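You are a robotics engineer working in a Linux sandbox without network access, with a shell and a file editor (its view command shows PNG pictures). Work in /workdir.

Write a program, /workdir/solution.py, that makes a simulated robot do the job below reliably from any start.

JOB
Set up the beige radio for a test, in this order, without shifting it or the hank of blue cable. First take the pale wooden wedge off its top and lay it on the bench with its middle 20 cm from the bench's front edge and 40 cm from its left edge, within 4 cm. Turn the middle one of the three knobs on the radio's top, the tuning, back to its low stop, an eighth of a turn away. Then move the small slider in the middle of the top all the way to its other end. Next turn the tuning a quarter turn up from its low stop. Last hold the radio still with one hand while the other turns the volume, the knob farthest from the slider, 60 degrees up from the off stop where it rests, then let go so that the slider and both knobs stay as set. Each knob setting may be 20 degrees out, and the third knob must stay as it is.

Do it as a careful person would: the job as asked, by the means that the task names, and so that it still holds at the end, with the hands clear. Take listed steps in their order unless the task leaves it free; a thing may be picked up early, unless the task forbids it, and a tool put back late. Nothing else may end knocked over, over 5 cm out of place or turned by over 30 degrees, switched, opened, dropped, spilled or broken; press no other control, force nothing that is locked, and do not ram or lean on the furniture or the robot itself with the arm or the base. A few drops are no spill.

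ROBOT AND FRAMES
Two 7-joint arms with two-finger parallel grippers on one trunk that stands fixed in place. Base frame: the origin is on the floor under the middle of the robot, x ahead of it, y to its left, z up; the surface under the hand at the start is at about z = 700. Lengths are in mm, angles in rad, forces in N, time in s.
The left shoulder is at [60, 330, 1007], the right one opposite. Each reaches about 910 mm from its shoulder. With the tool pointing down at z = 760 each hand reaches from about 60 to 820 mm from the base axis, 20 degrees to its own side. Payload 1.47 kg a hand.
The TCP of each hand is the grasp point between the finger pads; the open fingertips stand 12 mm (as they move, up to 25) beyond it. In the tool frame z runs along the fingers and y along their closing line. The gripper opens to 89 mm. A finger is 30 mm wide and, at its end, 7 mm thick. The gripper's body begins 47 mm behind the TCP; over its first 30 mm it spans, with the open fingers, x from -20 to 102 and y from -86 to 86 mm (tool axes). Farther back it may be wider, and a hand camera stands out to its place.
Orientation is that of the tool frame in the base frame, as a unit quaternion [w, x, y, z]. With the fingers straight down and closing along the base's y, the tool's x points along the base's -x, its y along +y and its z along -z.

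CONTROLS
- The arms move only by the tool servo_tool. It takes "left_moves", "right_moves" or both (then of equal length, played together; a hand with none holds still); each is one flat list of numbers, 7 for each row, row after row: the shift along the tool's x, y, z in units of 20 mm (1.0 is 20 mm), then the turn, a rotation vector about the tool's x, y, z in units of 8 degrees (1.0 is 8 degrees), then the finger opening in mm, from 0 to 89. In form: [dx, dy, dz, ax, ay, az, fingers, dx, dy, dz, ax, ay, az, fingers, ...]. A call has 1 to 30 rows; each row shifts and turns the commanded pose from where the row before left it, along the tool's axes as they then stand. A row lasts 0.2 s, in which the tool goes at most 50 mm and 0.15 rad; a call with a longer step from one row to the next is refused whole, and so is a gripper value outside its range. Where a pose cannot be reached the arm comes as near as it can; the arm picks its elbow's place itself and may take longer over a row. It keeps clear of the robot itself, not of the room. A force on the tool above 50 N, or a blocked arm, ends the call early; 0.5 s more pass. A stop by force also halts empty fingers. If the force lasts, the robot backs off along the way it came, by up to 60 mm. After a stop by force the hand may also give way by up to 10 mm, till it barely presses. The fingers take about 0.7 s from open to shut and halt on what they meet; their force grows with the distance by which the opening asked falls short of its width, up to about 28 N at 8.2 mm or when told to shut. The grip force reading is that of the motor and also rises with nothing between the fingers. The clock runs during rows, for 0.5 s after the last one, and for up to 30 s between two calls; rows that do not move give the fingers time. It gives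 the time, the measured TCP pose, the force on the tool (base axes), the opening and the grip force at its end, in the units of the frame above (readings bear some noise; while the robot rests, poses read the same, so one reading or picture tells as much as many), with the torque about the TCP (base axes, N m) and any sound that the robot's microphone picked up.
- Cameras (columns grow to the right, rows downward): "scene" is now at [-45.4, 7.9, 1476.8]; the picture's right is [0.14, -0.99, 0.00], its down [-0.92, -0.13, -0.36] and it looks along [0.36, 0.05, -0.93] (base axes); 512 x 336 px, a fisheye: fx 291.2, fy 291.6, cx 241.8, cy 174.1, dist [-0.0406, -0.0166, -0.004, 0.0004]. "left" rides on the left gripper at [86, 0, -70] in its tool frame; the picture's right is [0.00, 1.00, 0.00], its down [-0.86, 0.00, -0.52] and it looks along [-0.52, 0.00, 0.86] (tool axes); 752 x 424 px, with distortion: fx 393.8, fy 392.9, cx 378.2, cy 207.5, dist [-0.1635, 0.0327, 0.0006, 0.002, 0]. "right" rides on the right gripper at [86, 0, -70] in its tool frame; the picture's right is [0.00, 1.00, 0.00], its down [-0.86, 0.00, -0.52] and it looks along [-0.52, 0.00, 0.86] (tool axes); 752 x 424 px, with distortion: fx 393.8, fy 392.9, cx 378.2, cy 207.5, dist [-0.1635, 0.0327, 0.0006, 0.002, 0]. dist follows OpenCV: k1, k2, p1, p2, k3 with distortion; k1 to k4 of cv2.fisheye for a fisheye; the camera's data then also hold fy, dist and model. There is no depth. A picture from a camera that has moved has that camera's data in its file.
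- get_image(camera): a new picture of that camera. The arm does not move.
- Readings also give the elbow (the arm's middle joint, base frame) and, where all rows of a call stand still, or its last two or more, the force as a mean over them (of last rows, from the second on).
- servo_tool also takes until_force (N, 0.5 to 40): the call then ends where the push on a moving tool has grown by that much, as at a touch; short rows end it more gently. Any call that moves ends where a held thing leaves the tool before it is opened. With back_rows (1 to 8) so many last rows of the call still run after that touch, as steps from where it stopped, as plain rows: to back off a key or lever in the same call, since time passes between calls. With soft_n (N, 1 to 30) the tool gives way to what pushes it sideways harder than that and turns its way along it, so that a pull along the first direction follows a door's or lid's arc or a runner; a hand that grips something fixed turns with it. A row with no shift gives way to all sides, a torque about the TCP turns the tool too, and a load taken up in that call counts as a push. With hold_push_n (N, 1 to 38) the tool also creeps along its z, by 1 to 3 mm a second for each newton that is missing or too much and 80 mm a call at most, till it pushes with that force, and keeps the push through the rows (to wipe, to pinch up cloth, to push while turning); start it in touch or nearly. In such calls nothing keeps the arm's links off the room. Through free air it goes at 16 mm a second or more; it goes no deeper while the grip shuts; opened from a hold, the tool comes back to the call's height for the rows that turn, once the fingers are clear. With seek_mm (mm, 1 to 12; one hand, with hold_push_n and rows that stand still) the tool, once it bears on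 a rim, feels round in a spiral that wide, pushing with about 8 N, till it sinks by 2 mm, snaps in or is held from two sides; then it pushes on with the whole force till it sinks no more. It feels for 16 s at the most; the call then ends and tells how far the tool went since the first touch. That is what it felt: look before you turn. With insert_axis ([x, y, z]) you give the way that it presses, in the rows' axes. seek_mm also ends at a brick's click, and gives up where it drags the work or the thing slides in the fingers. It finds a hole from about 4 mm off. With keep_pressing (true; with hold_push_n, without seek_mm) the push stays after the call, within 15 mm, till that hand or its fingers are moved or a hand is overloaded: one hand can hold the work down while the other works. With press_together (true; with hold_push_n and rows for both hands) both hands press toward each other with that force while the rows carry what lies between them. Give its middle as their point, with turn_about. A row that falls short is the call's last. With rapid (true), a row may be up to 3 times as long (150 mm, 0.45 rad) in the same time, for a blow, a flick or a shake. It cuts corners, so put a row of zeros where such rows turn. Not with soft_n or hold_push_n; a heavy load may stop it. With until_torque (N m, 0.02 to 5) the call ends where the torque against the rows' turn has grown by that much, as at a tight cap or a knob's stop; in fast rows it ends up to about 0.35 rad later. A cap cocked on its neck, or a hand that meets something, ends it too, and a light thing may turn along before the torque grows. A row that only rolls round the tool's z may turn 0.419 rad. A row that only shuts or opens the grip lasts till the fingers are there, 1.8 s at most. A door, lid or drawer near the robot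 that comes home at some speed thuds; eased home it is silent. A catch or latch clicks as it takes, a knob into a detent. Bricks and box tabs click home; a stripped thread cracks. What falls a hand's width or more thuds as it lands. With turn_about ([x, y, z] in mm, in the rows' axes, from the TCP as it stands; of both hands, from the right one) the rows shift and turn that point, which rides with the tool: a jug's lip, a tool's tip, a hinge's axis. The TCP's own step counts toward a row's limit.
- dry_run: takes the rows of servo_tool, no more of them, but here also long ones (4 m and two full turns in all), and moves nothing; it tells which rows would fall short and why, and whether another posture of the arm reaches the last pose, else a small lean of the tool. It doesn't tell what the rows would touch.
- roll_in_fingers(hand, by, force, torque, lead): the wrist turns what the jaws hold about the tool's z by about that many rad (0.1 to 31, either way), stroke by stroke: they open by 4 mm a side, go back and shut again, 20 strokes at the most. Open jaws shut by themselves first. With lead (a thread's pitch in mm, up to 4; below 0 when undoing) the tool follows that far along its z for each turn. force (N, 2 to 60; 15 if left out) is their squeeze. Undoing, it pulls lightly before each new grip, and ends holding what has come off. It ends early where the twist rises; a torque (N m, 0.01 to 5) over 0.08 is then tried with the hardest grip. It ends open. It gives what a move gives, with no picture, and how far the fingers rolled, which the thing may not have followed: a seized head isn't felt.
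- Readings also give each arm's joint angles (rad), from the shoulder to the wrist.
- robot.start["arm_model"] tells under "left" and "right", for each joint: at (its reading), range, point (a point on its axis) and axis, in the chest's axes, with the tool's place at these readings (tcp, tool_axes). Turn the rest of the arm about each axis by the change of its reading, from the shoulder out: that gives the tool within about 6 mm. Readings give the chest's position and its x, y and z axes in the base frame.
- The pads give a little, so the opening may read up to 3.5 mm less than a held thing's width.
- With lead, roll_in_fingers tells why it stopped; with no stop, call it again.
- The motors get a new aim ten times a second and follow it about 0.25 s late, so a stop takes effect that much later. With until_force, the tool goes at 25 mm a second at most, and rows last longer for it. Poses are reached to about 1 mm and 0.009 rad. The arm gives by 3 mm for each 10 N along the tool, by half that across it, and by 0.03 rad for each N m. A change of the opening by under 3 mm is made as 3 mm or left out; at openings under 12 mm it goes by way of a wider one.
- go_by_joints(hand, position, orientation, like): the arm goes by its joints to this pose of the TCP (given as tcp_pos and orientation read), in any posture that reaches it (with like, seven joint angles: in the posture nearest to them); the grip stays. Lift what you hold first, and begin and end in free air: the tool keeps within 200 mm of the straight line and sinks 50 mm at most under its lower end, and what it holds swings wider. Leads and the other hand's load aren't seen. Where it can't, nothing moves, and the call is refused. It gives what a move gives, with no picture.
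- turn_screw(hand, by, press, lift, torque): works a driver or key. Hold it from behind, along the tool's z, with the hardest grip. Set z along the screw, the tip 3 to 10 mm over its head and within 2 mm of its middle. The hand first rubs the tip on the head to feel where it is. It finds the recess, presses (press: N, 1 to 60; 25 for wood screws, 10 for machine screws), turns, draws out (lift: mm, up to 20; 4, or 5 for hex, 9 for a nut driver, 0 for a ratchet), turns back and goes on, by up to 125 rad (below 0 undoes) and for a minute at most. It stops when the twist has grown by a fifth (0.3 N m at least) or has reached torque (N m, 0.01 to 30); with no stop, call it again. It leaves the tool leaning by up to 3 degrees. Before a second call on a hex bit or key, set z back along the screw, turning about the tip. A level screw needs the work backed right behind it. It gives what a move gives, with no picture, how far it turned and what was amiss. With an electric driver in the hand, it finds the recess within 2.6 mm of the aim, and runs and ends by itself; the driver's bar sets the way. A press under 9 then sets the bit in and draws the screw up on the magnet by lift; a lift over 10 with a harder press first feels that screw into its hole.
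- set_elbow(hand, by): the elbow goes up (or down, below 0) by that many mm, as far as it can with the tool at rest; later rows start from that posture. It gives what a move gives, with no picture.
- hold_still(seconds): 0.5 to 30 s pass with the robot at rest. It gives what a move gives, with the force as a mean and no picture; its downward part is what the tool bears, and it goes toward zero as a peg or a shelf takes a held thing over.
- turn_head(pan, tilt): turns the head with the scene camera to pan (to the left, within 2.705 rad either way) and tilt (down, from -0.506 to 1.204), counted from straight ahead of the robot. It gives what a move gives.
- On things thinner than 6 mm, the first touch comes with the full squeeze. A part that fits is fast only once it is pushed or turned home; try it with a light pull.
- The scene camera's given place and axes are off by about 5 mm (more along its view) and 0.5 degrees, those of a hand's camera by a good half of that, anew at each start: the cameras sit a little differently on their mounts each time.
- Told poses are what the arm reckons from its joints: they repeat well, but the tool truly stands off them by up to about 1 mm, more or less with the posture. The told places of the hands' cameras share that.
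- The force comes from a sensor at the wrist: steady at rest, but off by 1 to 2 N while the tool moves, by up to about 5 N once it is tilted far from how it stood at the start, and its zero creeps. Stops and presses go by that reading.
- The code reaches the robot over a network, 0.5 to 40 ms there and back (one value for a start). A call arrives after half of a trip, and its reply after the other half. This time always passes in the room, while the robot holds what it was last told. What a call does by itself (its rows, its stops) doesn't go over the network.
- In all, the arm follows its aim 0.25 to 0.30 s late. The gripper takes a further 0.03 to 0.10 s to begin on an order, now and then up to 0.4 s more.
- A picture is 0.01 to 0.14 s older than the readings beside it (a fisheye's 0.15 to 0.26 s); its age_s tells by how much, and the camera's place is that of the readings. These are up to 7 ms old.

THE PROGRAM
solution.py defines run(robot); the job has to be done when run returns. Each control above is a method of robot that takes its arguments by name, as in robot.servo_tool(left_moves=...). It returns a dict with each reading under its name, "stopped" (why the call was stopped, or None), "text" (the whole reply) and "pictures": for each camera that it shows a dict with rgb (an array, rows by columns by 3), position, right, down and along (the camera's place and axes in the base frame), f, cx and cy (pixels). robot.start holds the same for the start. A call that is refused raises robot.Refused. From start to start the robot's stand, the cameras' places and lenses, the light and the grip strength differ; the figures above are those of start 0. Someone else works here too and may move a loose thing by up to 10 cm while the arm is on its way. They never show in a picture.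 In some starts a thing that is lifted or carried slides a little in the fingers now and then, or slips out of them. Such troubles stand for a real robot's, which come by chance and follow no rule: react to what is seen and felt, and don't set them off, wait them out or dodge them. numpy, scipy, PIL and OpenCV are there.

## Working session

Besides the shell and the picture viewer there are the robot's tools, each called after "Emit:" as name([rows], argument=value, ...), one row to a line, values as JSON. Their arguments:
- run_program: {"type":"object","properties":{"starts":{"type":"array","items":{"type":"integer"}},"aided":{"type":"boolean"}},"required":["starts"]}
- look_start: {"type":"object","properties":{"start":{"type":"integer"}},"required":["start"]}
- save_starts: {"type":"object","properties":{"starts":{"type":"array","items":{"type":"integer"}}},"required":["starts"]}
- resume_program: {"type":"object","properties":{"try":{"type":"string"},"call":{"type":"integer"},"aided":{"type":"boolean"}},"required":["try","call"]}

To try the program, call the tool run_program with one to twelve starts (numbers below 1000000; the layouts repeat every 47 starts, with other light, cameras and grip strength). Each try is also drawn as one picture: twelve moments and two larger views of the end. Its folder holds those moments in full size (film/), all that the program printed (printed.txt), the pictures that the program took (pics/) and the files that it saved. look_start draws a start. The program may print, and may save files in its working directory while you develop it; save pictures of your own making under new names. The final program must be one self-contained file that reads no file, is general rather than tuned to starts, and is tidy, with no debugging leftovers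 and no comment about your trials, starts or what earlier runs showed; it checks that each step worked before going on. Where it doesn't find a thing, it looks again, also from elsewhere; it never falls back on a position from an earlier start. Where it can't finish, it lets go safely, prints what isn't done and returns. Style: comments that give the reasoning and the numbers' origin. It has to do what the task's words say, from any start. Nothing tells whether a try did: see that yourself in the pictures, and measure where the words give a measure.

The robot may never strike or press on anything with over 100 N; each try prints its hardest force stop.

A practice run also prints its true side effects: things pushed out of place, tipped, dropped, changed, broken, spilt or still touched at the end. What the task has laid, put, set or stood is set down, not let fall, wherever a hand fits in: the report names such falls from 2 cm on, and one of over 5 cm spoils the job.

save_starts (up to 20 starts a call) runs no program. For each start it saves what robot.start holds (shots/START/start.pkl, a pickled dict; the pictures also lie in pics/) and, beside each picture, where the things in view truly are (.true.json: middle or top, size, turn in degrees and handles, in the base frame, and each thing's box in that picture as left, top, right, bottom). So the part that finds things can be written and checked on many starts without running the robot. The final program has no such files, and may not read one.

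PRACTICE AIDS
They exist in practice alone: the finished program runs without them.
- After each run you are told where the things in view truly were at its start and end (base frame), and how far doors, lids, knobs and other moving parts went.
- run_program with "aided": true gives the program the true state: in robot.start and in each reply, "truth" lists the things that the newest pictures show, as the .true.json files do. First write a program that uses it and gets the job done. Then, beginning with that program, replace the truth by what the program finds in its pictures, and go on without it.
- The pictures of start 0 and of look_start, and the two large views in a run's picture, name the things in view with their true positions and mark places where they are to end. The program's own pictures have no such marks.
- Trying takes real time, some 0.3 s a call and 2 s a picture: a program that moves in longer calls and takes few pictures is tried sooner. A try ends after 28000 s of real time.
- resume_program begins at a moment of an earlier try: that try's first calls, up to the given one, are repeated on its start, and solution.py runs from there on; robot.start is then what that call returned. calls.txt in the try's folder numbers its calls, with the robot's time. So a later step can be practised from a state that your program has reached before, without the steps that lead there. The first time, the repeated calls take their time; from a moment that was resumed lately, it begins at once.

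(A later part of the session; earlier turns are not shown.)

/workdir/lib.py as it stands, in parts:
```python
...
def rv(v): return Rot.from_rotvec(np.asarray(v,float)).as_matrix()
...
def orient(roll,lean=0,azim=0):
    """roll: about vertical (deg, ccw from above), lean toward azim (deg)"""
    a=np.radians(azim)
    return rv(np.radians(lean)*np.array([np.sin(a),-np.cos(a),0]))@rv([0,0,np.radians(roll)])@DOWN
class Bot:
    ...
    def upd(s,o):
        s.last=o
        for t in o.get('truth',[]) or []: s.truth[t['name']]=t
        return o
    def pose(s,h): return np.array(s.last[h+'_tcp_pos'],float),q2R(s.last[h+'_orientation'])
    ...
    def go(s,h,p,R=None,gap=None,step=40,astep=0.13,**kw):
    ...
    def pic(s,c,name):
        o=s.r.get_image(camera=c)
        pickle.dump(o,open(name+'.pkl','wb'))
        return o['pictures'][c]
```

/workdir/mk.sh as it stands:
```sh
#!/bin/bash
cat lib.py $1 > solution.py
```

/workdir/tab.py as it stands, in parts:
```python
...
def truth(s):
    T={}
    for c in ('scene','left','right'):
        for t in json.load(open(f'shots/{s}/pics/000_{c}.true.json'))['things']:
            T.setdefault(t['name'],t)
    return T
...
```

View /workdir/v/a.png

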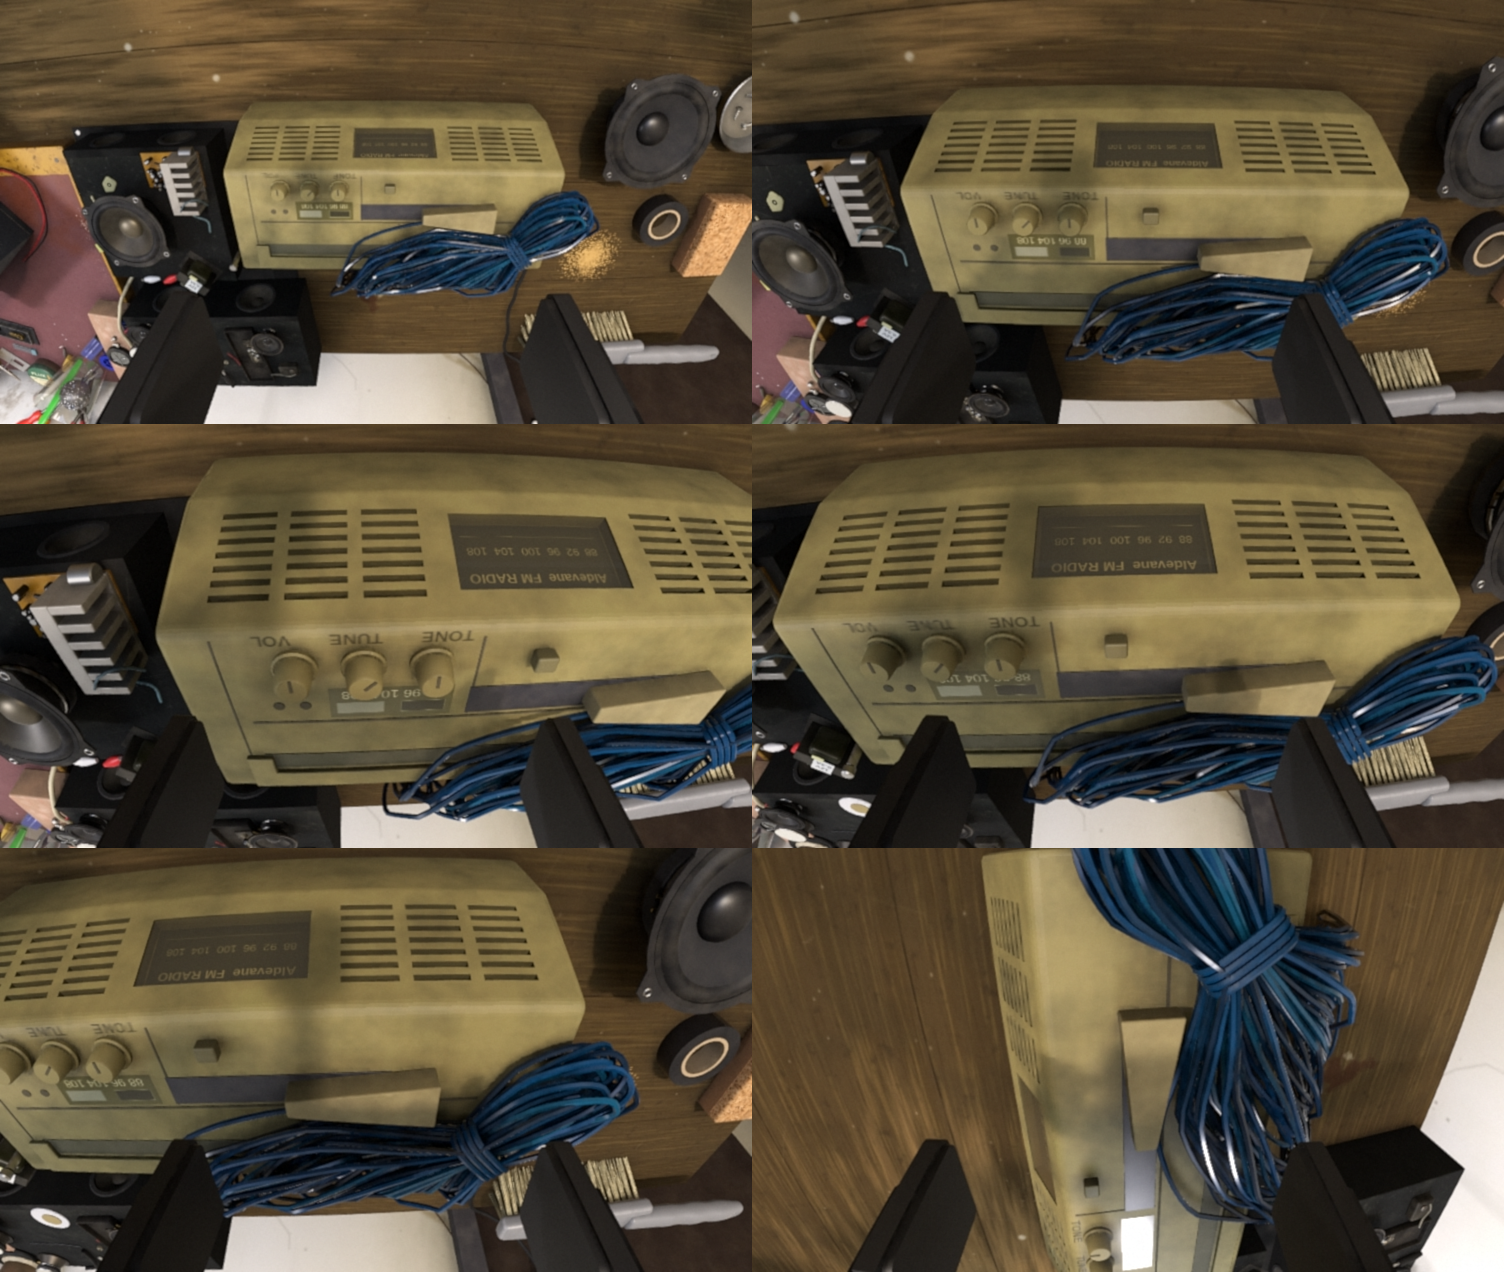

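View /workdir/v/b.png

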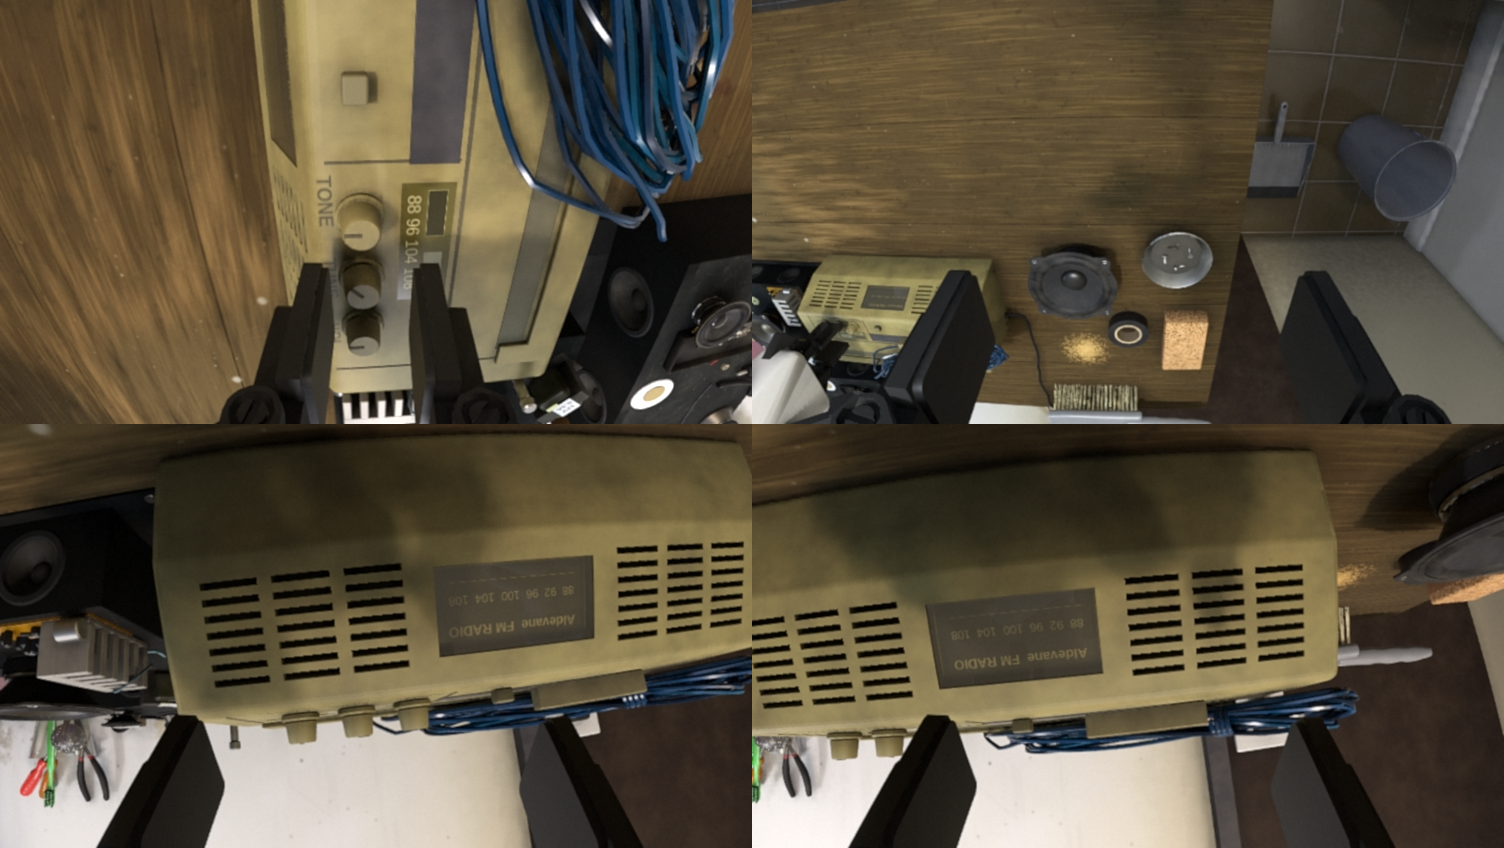

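```bash
cd /workdir; cat > cam.py <<'EOF'
import numpy as np,cv2,pickle
def project(c,P):
    P=np.asarray(P,float);d=P-c['position']
    x,y,z=d@c['right'],d@c['down'],d@c['along']
    k=c['dist']
    if c['model']=='fisheye':
        r=np.hypot(x,y)+1e-9;t=np.arctan2(r,z);td=t*(1+k[0]*t**2+k[1]*t**4+k[2]*t**6+k[3]*t**8)
        u,v=x/r*td,y/r*td
    else:
        x,y=x/z,y/z;r2=x*x+y*y;s=1+k[0]*r2+k[1]*r2**2+k[4]*r2**3
        u=x*s+2*k[2]*x*y+k[3]*(r2+2*x*x);v=y*s+k[2]*(r2+2*y*y)+2*k[3]*x*y
    return np.stack([c['cx']+c['f']*u,c['cy']+c['fy']*v],-1)
def ray(c,uv):
    uv=np.asarray(uv,float).reshape(-1,1,2)
    K=np.array([[c['f'],0,c['cx']],[0,c['fy'],c['cy']],[0,0,1]])
    if c['model']=='fisheye': n=cv2.fisheye.undistortPoints(uv,K,np.array(c['dist'],float))
    else: n=cv2.undistortPointsIter(uv,K,np.array(c['dist'],float),None,None,(3,30,1e-8))
    n=n.reshape(-1,2)
    d=n[:,:1]*c['right']+n[:,1:]*c['down']+c['along']
    return d/np.linalg.norm(d,axis=1)[:,None]
def onz(c,uv,z):
    d=ray(c,uv);return c['position']+d*((z-c['position'][2])/d[:,2:])
def top(c,z,x0,x1,y0,y1,s):
    """as the robot sees: up=+x, left=+y"""
    X,Y=np.meshgrid(np.arange(x1,x0,-1/s),np.arange(y1,y0,-1/s),indexing='ij')
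    uv=project(c,np.stack([X,Y,np.full_like(X,z)],-1)).astype(np.float32)
    return cv2.remap(c['rgb'],uv[...,0],uv[...,1],cv2.INTER_CUBIC)
def grid(im,x0,x1,y0,y1,s,step=10):
    im=im.copy()
    for x in range(int(np.ceil(x0/step)*step),int(x1),step):
        r=int(round((x1-x)*s));cv2.line(im,(0,r),(8,r),(255,255,0));cv2.putText(im,str(x),(10,r+4),0,0.35,(255,255,0))
        for y in range(int(np.ceil(y0/step)*step),int(y1),step):
            cv2.circle(im,(int(round((y1-y)*s)),r),1,(255,0,0),-1)
    for y in range(int(np.ceil(y0/step)*step),int(y1),step):
        cc=int(round((y1-y)*s));cv2.putText(im,str(y),(cc-10,12),0,0.35,(255,255,0))
    return im
def load(f):
    o=pickle.load(open(f,'rb'));return list(o['pictures'].values())[0]
def save(f,im): cv2.imwrite(f,im[...,::-1])
EOF
python3 -c "
from cam import *
A=(660,780,-150,150,5)
ims=[grid(top(load(f'runs/003_start2/{n}.pkl'),z,*A),*A) for n,z in (('b',800),('b',812))]
save('v/a.png',np.vstack(ims))
A=(670,715,-110,10,10)
ims=[grid(top(load(f'runs/003_start2/{n}.pkl'),z,*A),*A,5) for n,z in (('c',800),('c',812),('g',812))]
save('v/b.png',np.vstack(ims))
o=pickle.load(open('runs/003_start2/b.pkl','rb'))
for t in o['truth']: print(t)
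"
```

```text
{'name': 'pale wooden wedge', 'centre': [716.0, 50.0, 806.0], 'size': [58.0, 23.0, 12.0], 'yaw': -90.0, 'tilt': 0, 'foot_top_z': [800.0, 812.0]}
{'name': 'repair bench top', 'top': [665.0, -152.0, 700.0], 'size': [1240.0, 710.0], 'yaw': -90.0}
{'name': 'radio tuning knob', 'centre': [691.0, -67.0, 806.0], 'handles': [[691.0, -67.0, 808.0]], 'moves': 'turns', 'axis': [0.0, 0.0, -1.0], 'pivot': [691.0, -67.0, 800.0], 'now': 45.0, 'shut_open': [0.0, 270.0]}
{'name': 'radio mode slider', 'centre': [690.0, -5.0, 803.0], 'moves': 'slides', 'axis': [0.0, -1.0, 0.0], 'now': 0.0, 'shut_open': [0.0, 12.0]}
{'name': 'portable radio', 'centre': [715.0, -5.0, 756.0], 'size': [277.0, 131.0, 113.0], 'yaw': -90.0, 'tilt': 0, 'foot_top_z': [700.0, 813.0]}
{'name': 'radio volume knob', 'centre': [691.0, -90.0, 806.0], 'handles': [[691.0, -90.0, 808.0]], 'moves': 'turns', 'axis': [0.0, 0.0, -1.0], 'pivot': [691.0, -90.0, 800.0], 'now': 0.0, 'shut_open': [0.0, 270.0]}
{'name': 'radio tone knob', 'centre': [691.0, -44.0, 806.0], 'handles': [[691.0, -44.0, 808.0]], 'moves': 'turns', 'axis': [0.0, 0.0, -1.0], 'pivot': [691.0, -44.0, 800.0], 'now': 0.0, 'shut_open': [0.0, 270.0]}
{'name': 'blue cable hank', 'centre': [783.0, 56.0, 762.0], 'size': [227.0, 185.0, 123.0], 'yaw': -90.0, 'tilt': 0, 'foot_top_z': [700.0, 823.0]}
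{'name': 'amplifier board', 'centre': [706.0, -203.0, 766.0], 'size': [66.0, 53.0, 32.0], 'yaw': -90.0, 'tilt': 0, 'foot_top_z': [750.0, 782.0]}
{'name': 'blue amplifier lead', 'centre': [751.0, -191.0, 754.0], 'corners': [[768.0, -185.0, 751.0], [768.0, -185.0, 751.0], [734.0, -199.0, 762.0], [734.0, -199.0, 762.0]], 'top_z': 762.0}
{'name': 'small transformer', 'centre': [818.0, -208.0, 763.0], 'size': [42.0, 30.0, 26.0], 'yaw': -132.0, 'tilt': 0, 'foot_top_z': [750.0, 776.0]}
{'name': 'three-inch woofer', 'centre': [749.0, -256.0, 767.0], 'size': [83.0, 83.0, 34.0], 'yaw': -78.0, 'tilt': 0, 'foot_top_z': [750.0, 784.0]}
{'name': 'small dusty driver', 'centre': [901.0, -139.0, 775.0], 'size': [37.0, 37.0, 16.0], 'yaw': -130.0, 'tilt': 0, 'foot_top_z': [767.0, 783.0]}
{'name': 'square speaker box', 'centre': [755.0, -247.0, 726.0], 'size': [156.0, 160.0, 48.0], 'yaw': -90.0, 'tilt': 0, 'foot_top_z': [702.0, 750.0]}
{'name': 'terminal tag', 'centre': [714.0, -282.0, 751.0], 'size': [19.0, 14.0, 1.0], 'yaw': -40.0, 'tilt': 0, 'foot_top_z': [750.0, 751.0]}
{'name': 'red crocodile clip', 'centre': [832.0, -246.0, 753.0], 'size': [22.0, 7.0, 6.0], 'yaw': 118.0, 'tilt': 0, 'foot_top_z': [750.0, 756.0]}
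```

View /workdir/v/a.png

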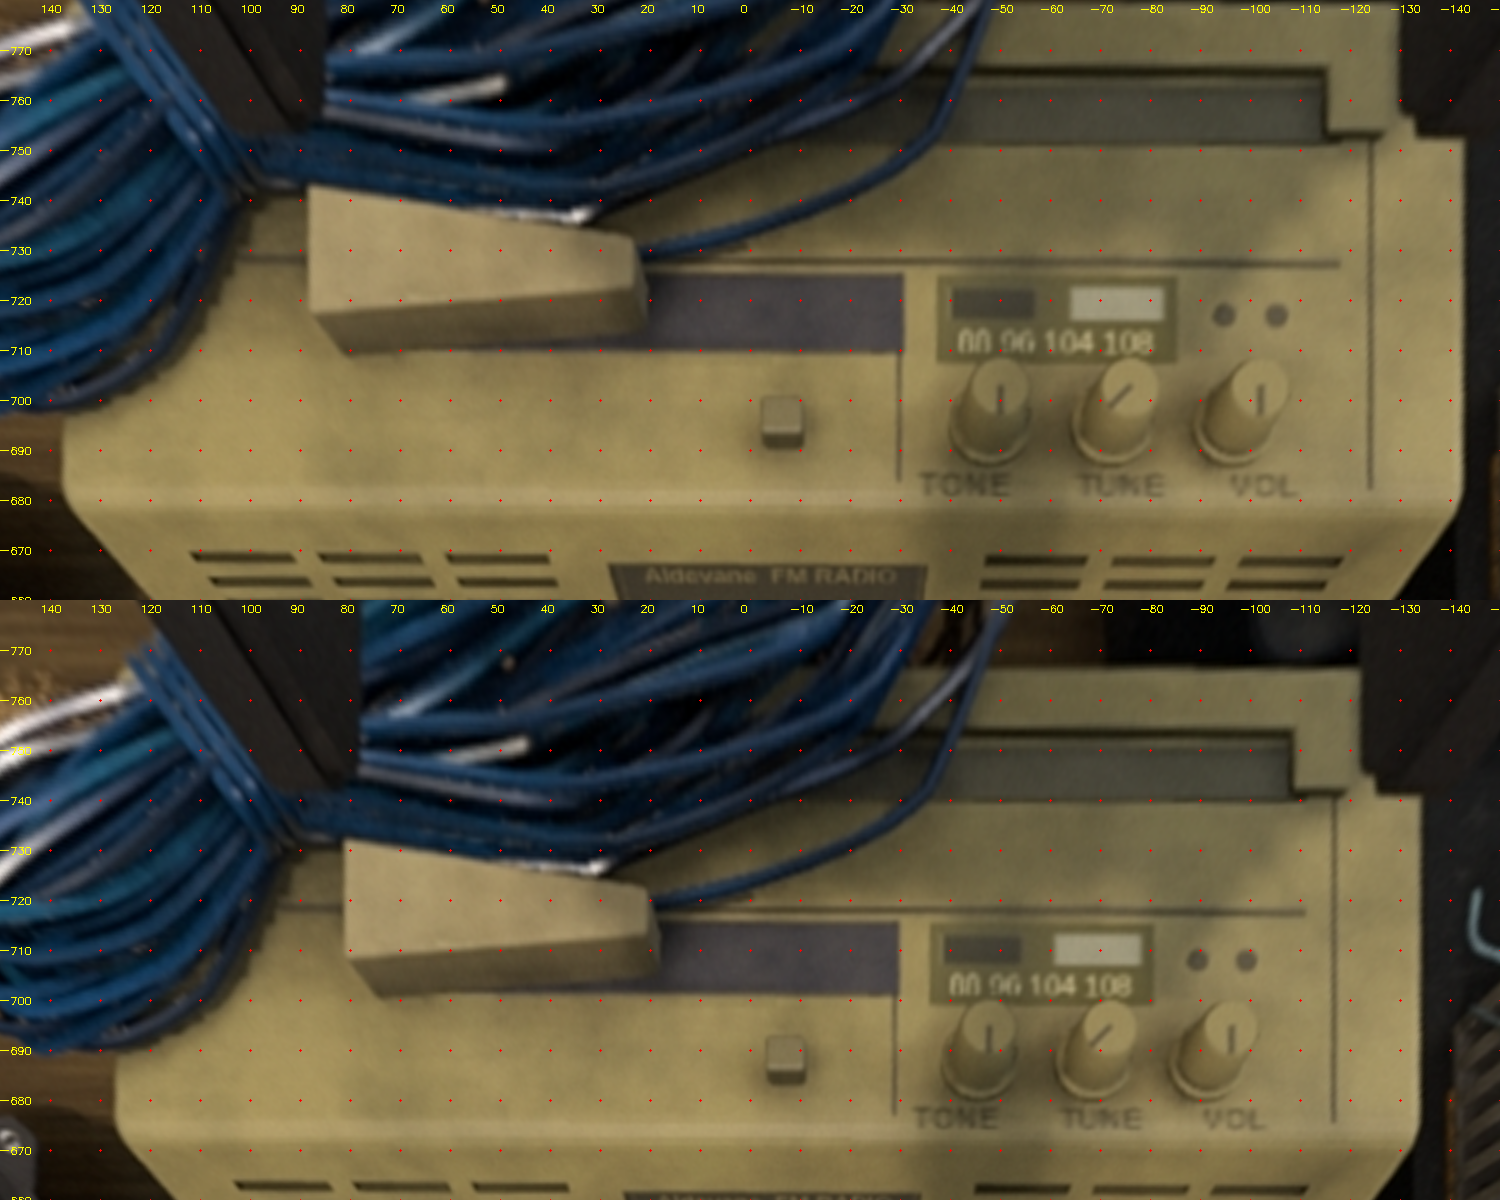

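View /workdir/v/b.png

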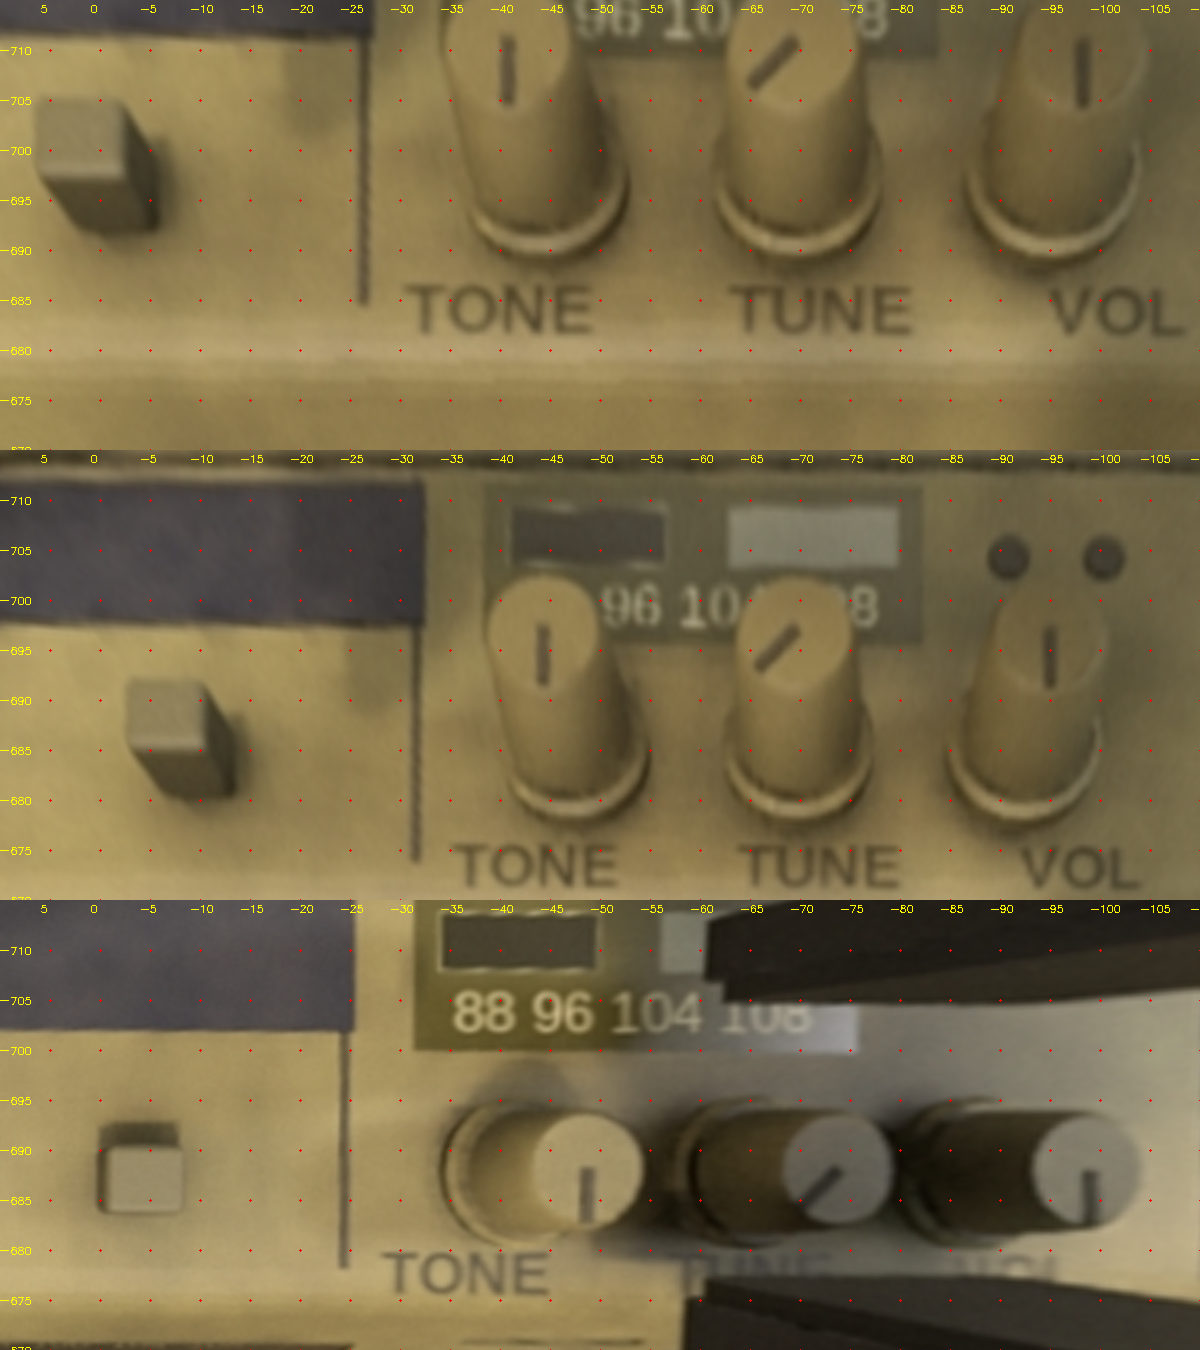

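```bash
cd /workdir; cat > e2.py <<'EOF'
def run(robot):
    b=Bot(robot)
    k=np.array(b.truth['radio tuning knob']['centre']); w=np.array(b.truth['pale wooden wedge']['centre'])
    b.go('left',[400,330,1050],orient(0))
    h='right'
    b.go(h,k+[-60,50,130],orient(0,10,10)); b.pic(h,'a')
    b.go(h,k+[-40,0,100],orient(-90,15,10)); b.pic(h,'b')
    b.go(h,k+[-40,50,150],orient(-179,30,0)); b.pic(h,'c')
    b.go(h,k+[-40,50,80],orient(-179,30,0)); b.pic(h,'d')
    b.go(h,k+[-30,0,40],orient(-179,30,0)); b.pic(h,'e')
    b.go(h,w+[-30,0,40],orient(-179,30,0)); b.pic(h,'f')
    b.go(h,w+[-50,0,30],orient(-179,60,0)); b.pic(h,'g')
    b.go(h,w+[-50,-50,60],orient(-150,45,20)); b.pic(h,'h')
    b.go(h,w+[-30,-50,60],orient(-90,25,20)); b.pic(h,'i')
    b.go(h,k+[0,0,60],orient(-90,15,20)); b.pic(h,'j')
    # small steps
    for d in ([0,0,0],[0,0,0],[.5,0,0],[.5,0,0],[.5,0,0],[-.5,0,0],[-.5,0,0],[-.5,0,0],[0,.5,0],[0,.5,0],[0,.5,0],[0,-1.5,0],[0,0,.5],[0,0,.5],[0,0,-1],[0,0,0],[0,0,0]):
        p0,R0=b.pose(h)
        o=b.upd(robot.servo_tool(right_moves=[x/20 for x in d]+[0,0,0,89]))
        p1,R1=b.pose(h)
        print(d,np.round(R0.T@(p1-p0),2),p1,o['right_orientation'],o['clock'])
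    o=robot.hold_still(seconds=1); print(o['text'])
    for g in (30,20,16,12,9,6,3,0,12,20):
        o=robot.servo_tool(right_moves=[0,0,0,0,0,0,g]); print(g,o['right_finger_gap'],o['right_finger_force'],o['clock'])
EOF
./mk.sh e2.py
```

```text
(no output)
```

Emit:
run_program(starts=[2], aided=true)

```text
start 2: the program ran to its end; ended at 48 s after 49 calls; force stops 0; side effects: none; picture: runs/004_start2/film.png
truly, at the start (base frame, mm): pale wooden wedge middle [716.0, 50.0, 806.0], turned -90.0 degrees; repair bench top top [665.0, -152.0, 700.0], turned -90.0 degrees; radio tuning knob middle [691.0, -67.0, 806.0], turned to 45.0 degrees (shut 0.0, open 270.0); radio mode slider middle [690.0, -5.0, 803.0], slid to 0.0 (shut 0.0, open 12.0); portable radio middle [715.0, -5.0, 756.0], turned -90.0 degrees; radio volume knob middle [691.0, -90.0, 806.0], turned to 0.0 degrees (shut 0.0, open 270.0)
truly, at the end (base frame, mm): pale wooden wedge middle [716.0, 50.0, 806.0], turned -90.0 degrees; repair bench top top [665.0, -152.0, 700.0], turned -90.0 degrees; radio tuning knob middle [691.0, -67.0, 806.0], turned to 45.0 degrees (shut 0.0, open 270.0); radio mode slider middle [690.0, -5.0, 803.0], slid to 0.0 (shut 0.0, open 12.0); portable radio middle [715.0, -5.0, 756.0], turned -90.0 degrees; radio volume knob middle [691.0, -90.0, 806.0], turned to 0.0 degrees (shut 0.0, open 270.0); radio tone knob middle [691.0, -44.0, 806.0], turned to 0.0 degrees (shut 0.0, open 270.0); amplifier board middle [706.0, -203.0, 766.0], turned -90.0 degrees; blue cable hank middle [783.0, 56.0, 762.0], turned -90.0 degrees; small transformer middle [818.0, -208.0, 763.0], turned -132.0 degrees; three-inch woofer middle [749.0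, -256.0, 767.0], turned -78.0 degrees; square speaker box middle [755.0, -247.0, 726.0], turned -90.0 degrees; small dusty driver middle [901.0, -139.0, 775.0], turned -130.0 degrees; terminal tag middle [714.0, -282.0, 751.0], turned -40.0 degrees; white crocodile clip middle [833.0, -271.0, 753.0], turned -82.0 degrees; small circuit board middle [930.0, -164.0, 771.0], turned -83.0 degrees
truly, parts that move: radio tuning knob turns from 0 (shut) to 270 (open) degrees: 45 at the start, 45 to 45 on the way, 45 at the end; radio mode slider slides from 0 (shut) to 12 (open) mm: 0 at the start, 0 to 0 on the way, 0 at the end; radio volume knob turns from 0 (shut) to 270 (open) degrees: 0 at the start, 0 to 0 on the way, 0 at the end; radio tone knob turns from 0 (shut) to 270 (open) degrees: 0 at the start, 0 to 0 on the way, 0 at the end; left bench drawer slides from 0 (shut) to 280 (open) mm: 0 at the start, 0 to 0 on the way, 0 at the end
67.2] ang 0.17 F [0.3, 0.0, 0.2] T [0.0, 0.05, 0.0] gap 88.8 stop None q [0.347, 0.644, 0.063, 1.51, -0.075, 0.728, -1.133]
[0, 0, 0] [ 0.12 -0.05 -0.21] [691.4 -68.  867.4] [0.056, 0.7, 0.702, 0.118] 24.0
[0, 0, 0] [-0.01 -0.02  0.1 ] [691.4 -68.  867.3] [0.056, 0.7, 0.702, 0.118] 24.8
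[0.5, 0, 0] [1.28 0.06 0.23] [691.5 -66.7 867.2] [0.055, 0.7, 0.702, 0.118] 25.5
[0.5, 0, 0] [-0.1   0.1   0.02] [691.6 -66.8 867.2] [0.056, 0.7, 0.702, 0.118] 26.3
[0.5, 0, 0] [ 1.03 -0.23 -0.28] [691.3 -65.8 867.5] [0.055, 0.7, 0.702, 0.118] 27.0
[-0.5, 0, 0] [-1.11  0.06  0.12] [691.4 -66.9 867.3] [0.056, 0.7, 0.702, 0.118] 27.8
[-0.5, 0, 0] [ 0.1  -0.1  -0.02] [691.3 -66.8 867.3] [0.056, 0.7, 0.702, 0.118] 28.6
[-0.5, 0, 0] [-1.   -0.02  0.01] [691.3 -67.8 867.2] [0.056, 0.7, 0.702, 0.118] 29.3
[0, 0.5, 0] [-0.12  0.85  0.31] [692.2 -67.9 867.1] [0.055, 0.7, 0.702, 0.118] 30.1
[0, 0.5, 0] [ 0.12  0.14 -0.16] [692.3 -67.8 867.3] [0.056, 0.7, 0.702, 0.118] 30.8
[0, 0.5, 0] [-0.14  0.8   0.5 ] [693.2 -67.9 867. ] [0.055, 0.7, 0.702, 0.118] 31.6
[0, -1.5, 0] [ 0.29 -1.58 -1.09] [691.4 -67.7 867.7] [0.056, 0.7, 0.702, 0.118] 32.3
[0, 0, 0.5] [-0.11 -0.51  1.21] [691.2 -67.7 866.4] [0.056, 0.7, 0.702, 0.118] 33.1
[0, 0, 0.5] [ 0.01  0.02 -0.1 ] [691.2 -67.7 866.5] [0.056, 0.7, 0.702, 0.118] 33.8
[0, 0, -1] [0. 0. 0.] [691.2 -67.7 866.5] [0.056, 0.7, 0.702, 0.118] 34.6
[0, 0, 0] [0. 0. 0.] [691.2 -67.7 866.5] [0.056, 0.7, 0.702, 0.118] 35.3
[0, 0, 0] [0. 0. 0.] [691.2 -67.7 866.5] [0.056, 0.7, 0.702, 0.118] 36.1
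clock: 37.6
left_tcp_pos: [400.1, 330.0, 1050.1]
left_orientation: [0.0, 0.0, 1.0, 0.0]
left_force: [0.1, 0.0, 0.2]
left_mean force: [0.07, 0.01, 0.21]
left_wrist_torque: [0.01, 0.0, 0.01]
left_finger_gap: 88.8
left_finger_force: 0.0
left_joint angles: [0.909, -0.653, -0.674, 2.232, -0.391, 1.457, -2.751]
left_elbow: [-3.0, 465.1, 1264.9]
right_tcp_pos: [691.2, -67.7, 866.5]
right_orientation: [0.056, 0.7, 0.702, 0.118]
right_force: [-0.1, -0.1, 0.4]
right_mean force: [-0.1, -0.07, 0.23]
right_wrist_torque: [0.02, -0.01, 0.0]
right_finger_gap: 88.8
right_finger_force: 0.0
right_joint angles: [0.347, 0.646, 0.065, 1.51, -0.075, 0.726, -1.131]
right_elbow: [264.1, -253.0, 1209.0]
chest position: [-0.0, -0.0, 1007.0]
chest axes: [[1.0, 0.0, 0.0], [0.0, 1.0, 0.0], [0.0, 0.0, 1.0]]
head pan, tilt: [-0.093, 1.201]
30 30.3 0.0 38.7
20 20.4 0.0 39.7
16 16.3 0.0 40.6
12 12.6 0.1 41.6
9 8.9 0.1 42.4
6 6.7 0.1 43.6
3 3.3 0.0 45.0
0 0.0 22.7 45.7
12 11.8 0.1 46.7
20 20.0 0.0 47.6
```

```bash
cd /workdir; head -12 runs/004_start2/printed.txt | cut -c1-220; python3 -c "
from cam import *
ims=[load(f'runs/004_start2/{n}.pkl')['rgb'] for n in 'cdefgh']
save('v/a.png',np.vstack([np.hstack(ims[i:i+2]) for i in (0,2,4)]))
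"
```

```text
go left t=1.8 want [ 400  330 1050] got [ 400.1  329.3 1049.1] ang 0.26 F [0.2, 0.0, 0.0] T [-0.01, 0.01, -0.01] gap 88.8 stop None q [0.911, -0.653, -0.675, 2.234, -0.389, 1.456, -2.751]
go right t=5.0 want [631. -17. 936.] got [630.2 -17.  937.3] ang 0.09 F [-0.1, 0.0, -0.2] T [0.01, -0.02, -0.01] gap 88.8 stop None q [0.841, 0.555, -0.424, 1.464, 0.195, 1.005, -2.74]
go right t=8.1 want [651. -67. 906.] got [651.9 -67.4 905.8] ang 0.12 F [0.3, -0.3, -0.3] T [0.02, 0.04, -0.01] gap 88.8 stop None q [1.021, 0.597, -0.723, 1.642, 0.44, 0.806, -1.401]
go right t=11.9 want [651. -17. 956.] got [650.8 -17.3 954.7] ang 0.25 F [0.2, 0.2, -0.1] T [-0.02, 0.02, -0.03] gap 88.8 stop None q [1.456, 0.749, -1.141, 1.703, 0.642, 0.665, 0.152]
go right t=12.9 want [651. -17. 886.] got [651.7 -17.  886.1] ang 0.52 F [-0.3, -0.4, 0.5] T [0.07, -0.01, 0.01] gap 88.8 stop None q [1.396, 0.82, -1.019, 1.754, 0.714, 0.522, 0.136]
go right t=13.8 want [661. -67. 846.] got [660.4 -65.2 846.1] ang 0.49 F [-0.3, 0.3, -0.1] T [-0.01, -0.03, -0.03] gap 88.8 stop None q [1.283, 0.806, -0.916, 1.833, 0.817, 0.407, -0.04]
go right t=15.2 want [686.  50. 846.] got [685.6  49.2 846.2] ang 0.30 F [-0.3, -0.1, 0.1] T [0.03, -0.02, 0.01] gap 88.8 stop None q [1.26, 1.054, -0.948, 1.417, 0.745, 0.618, 0.25]
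go right t=16.7 want [666.  50. 836.] got [666.   49.5 836. ] ang 0.36 F [0.2, 0.2, 0.1] T [0.0, 0.04, -0.04] gap 88.8 stop None q [1.524, 1.258, -1.004, 1.73, 0.89, -0.073, 0.38]
go right t=19.1 want [666.   0. 866.] got [665.5   1.9 866.1] ang 0.22 F [-0.2, 0.2, -0.2] T [0.01, -0.02, -0.03] gap 88.8 stop None q [0.84, 0.607, -0.307, 1.941, 0.295, -0.145, -0.176]
go right t=21.5 want [686.   0. 866.] got [686.7  -0.9 864.7] ang 0.13 F [0.2, 0.2, 0.0] T [0.0, 0.03, -0.01] gap 88.8 stop None q [0.487, 0.649, 0.007, 1.59, -0.138, 0.471, -0.97]
go right t=23.2 want [691. -67. 866.] got [691.5 -68.1 867.2] ang 0.17 F [0.3, 0.0, 0.2] T [0.0, 0.05, 0.0] gap 88.8 stop None q [0.347, 0.644, 0.063, 1.51, -0.075, 0.728, -1.133]
[0, 0, 0] [ 0.12 -0.05 -0.21] [691.4 -68.  867.4] [0.056, 0.7, 0.702, 0.118] 24.0
```

View /workdir/v/a.png

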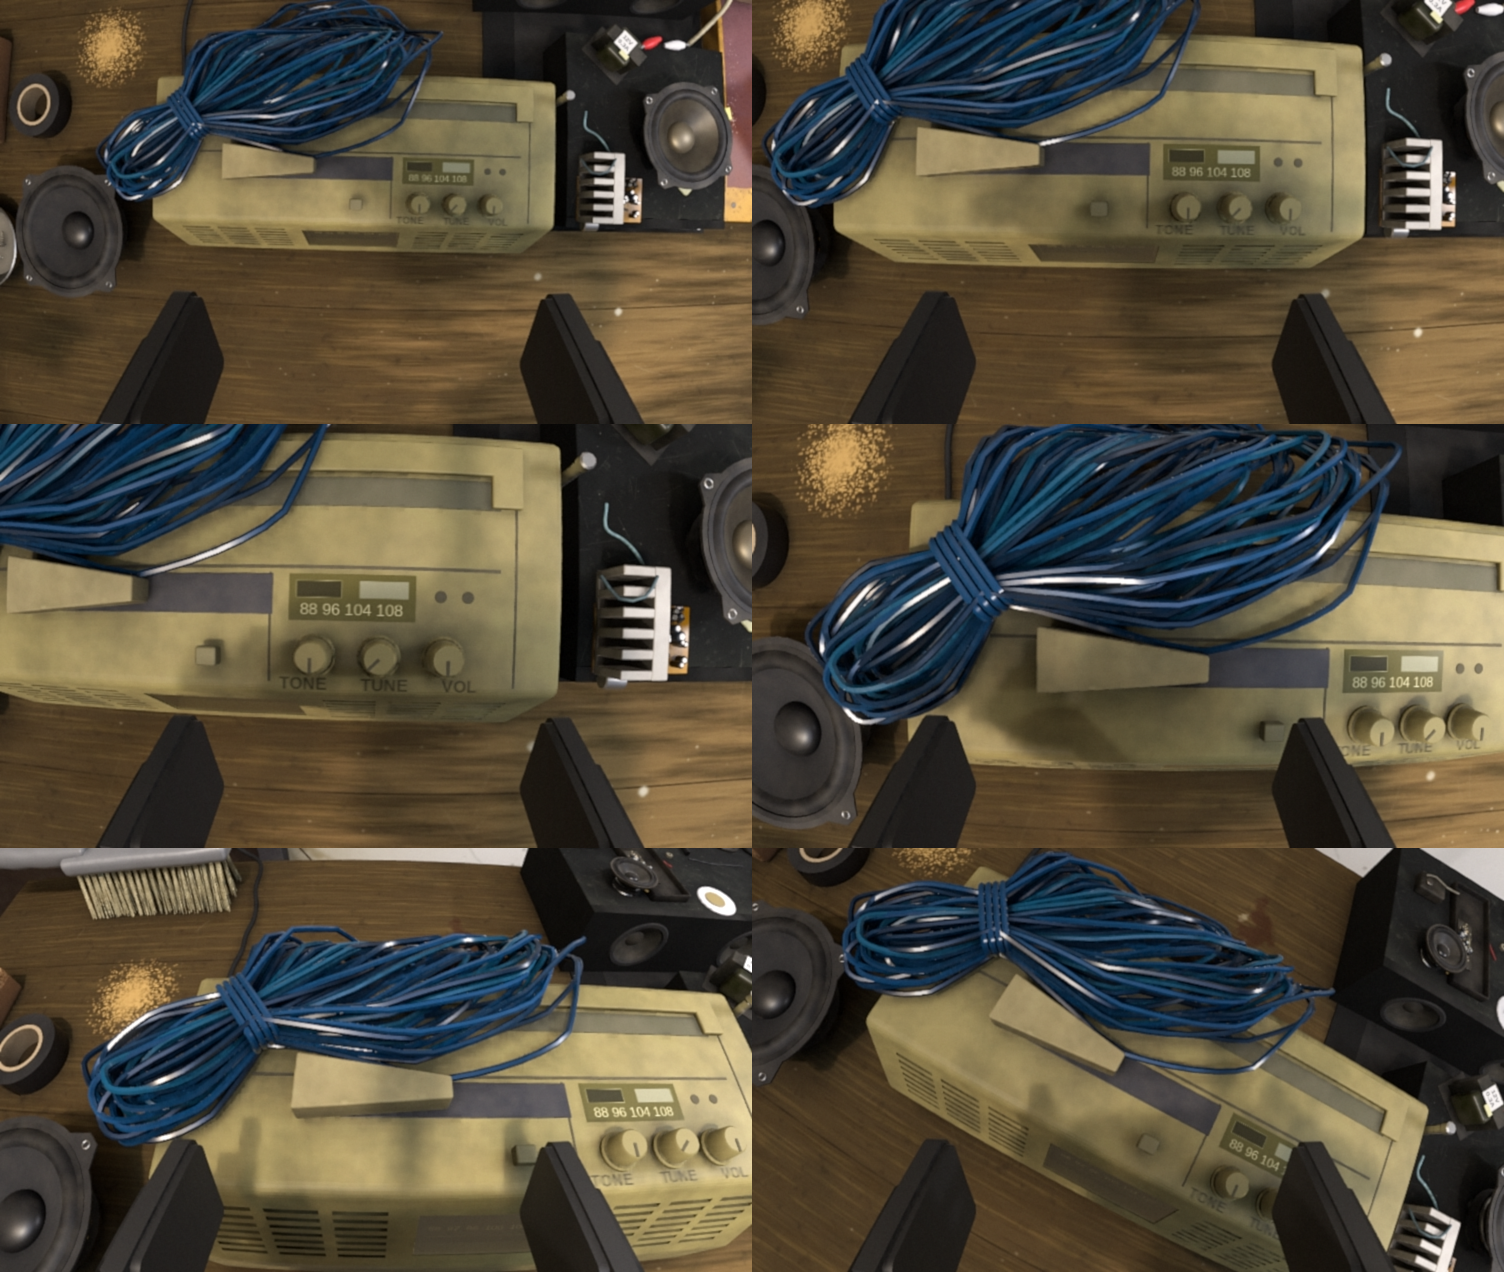

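```bash
cd /workdir; cat > ba.py <<'EOF'
from cam import *
from lib import rv
import glob,sys,itertools
from scipy.optimize import least_squares
def corr(c,m):
    c=dict(c);A=np.stack([c['right'],c['down'],c['along']],1)
    c['position']=c['position']+A@m[:3];B=A@rv(m[3:]/1000)
    c['right'],c['down'],c['along']=B.T;return c
def ba(cs):
    sift=cv2.SIFT_create(4000,contrastThreshold=0.015)
    F=[]
    for c in cs:
        g=cv2.cvtColor(cv2.resize(c['rgb'],None,fx=2,fy=2,interpolation=cv2.INTER_CUBIC),cv2.COLOR_RGB2GRAY)
        k,d=sift.detectAndCompute(g,None);F.append(((np.array([p.pt for p in k])-0.75)/2,d))
    I,J,A,B=[],[],[],[]
    Ax=[np.stack([c['right'],c['down'],c['along']],1) for c in cs]
    for i,j in itertools.combinations(range(len(cs)),2):
        m=cv2.BFMatcher().knnMatch(F[i][1],F[j][1],k=2)
        g=[(a.queryIdx,a.trainIdx) for a,b in m if a.distance<0.7*b.distance]
        if not g: continue
        g=np.array(g);A.append(ray(cs[i],F[i][0][g[:,0]])@Ax[i]);B.append(ray(cs[j],F[j][0][g[:,1]])@Ax[j]);I+=[i]*len(g);J+=[j]*len(g)
    I,J,A,B=np.array(I),np.array(J),np.vstack(A),np.vstack(B);Ax=np.array(Ax);P=np.array([c['position'] for c in cs])
    def f(m,full=False):
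        R=Ax@rv(m[3:]/1000);p=P+Ax@m[:3]
        a=np.einsum('nij,nj->ni',R[I],A);b=np.einsum('nij,nj->ni',R[J],B);n=np.cross(a,b);nn=np.linalg.norm(n,axis=1);d=p[J]-p[I]
        s=(np.cross(d,b)*n).sum(1)/nn**2;t=(np.cross(d,a)*n).sum(1)/nn**2
        e=(d*n).sum(1)/nn/np.hypot(s,t)*394
        if full: return e,s,t,nn,p[I]+a*s[:,None]
        return e[ok]
    m=np.zeros(6)
    for thr in (20,5,2):
        e,s,t,nn,X=f(m,True);ok=(abs(e)<thr)&(s>60)&(t>60)&(s<500)&(nn>0.1)&(X[:,2]>690)&(X[:,2]<830)
        r=least_squares(f,m,loss='soft_l1',f_scale=0.4);m=r.x
        print(ok.sum(),np.round(m,2),np.median(abs(r.fun)))
    return m,f(m,True)[4][ok]
if __name__=='__main__':
    cs=[load(f'runs/003_start2/{n}.pkl') for n in 'abcdefghi']+[load(f'runs/004_start2/{n}.pkl') for n in 'abcdefghij']
    m,X=ba(cs);np.save('m2.npy',m)
    k=(X[:,0]>675)&(X[:,0]<730)&(X[:,1]>-110)&(X[:,1]<-30)
    print(np.histogram(X[k,2],np.arange(794,820))) 
    A=(670,780,-150,150,5)
    save('v/a.png',np.vstack([grid(top(corr(cs[12],m),z,*A),*A) for z in (800,812)]))
    A=(675,725,-110,10,10)
    save('v/b.png',np.vstack([grid(top(corr(cs[i],m),z,*A),*A,5) for i,z in ((13,800),(13,812),(2,812))]))
EOF
python3 ba.py
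```

```text
5855 [ 1.79 -3.04  7.38 -1.64  1.56 -4.08] 0.31839279947606836
5682 [ 1.83 -3.1   7.46 -1.79  1.53 -4.21] 0.2826608406377771
5456 [ 1.83 -3.1   7.44 -1.76  1.56 -4.22] 0.2690000078718344
(array([  2,   4,   2,  15,  43, 116, 497, 231,  61,  17,   4,   3,   1,
         6,   2,   0,   1,  10,  10,  11,   3,   2,   0,   1,   1]), array([794, 795, 796, 797, 798, 799, 800, 801, 802, 803, 804, 805, 806,
       807, 808, 809, 810, 811, 812, 813, 814, 815, 816, 817, 818, 819]))
```

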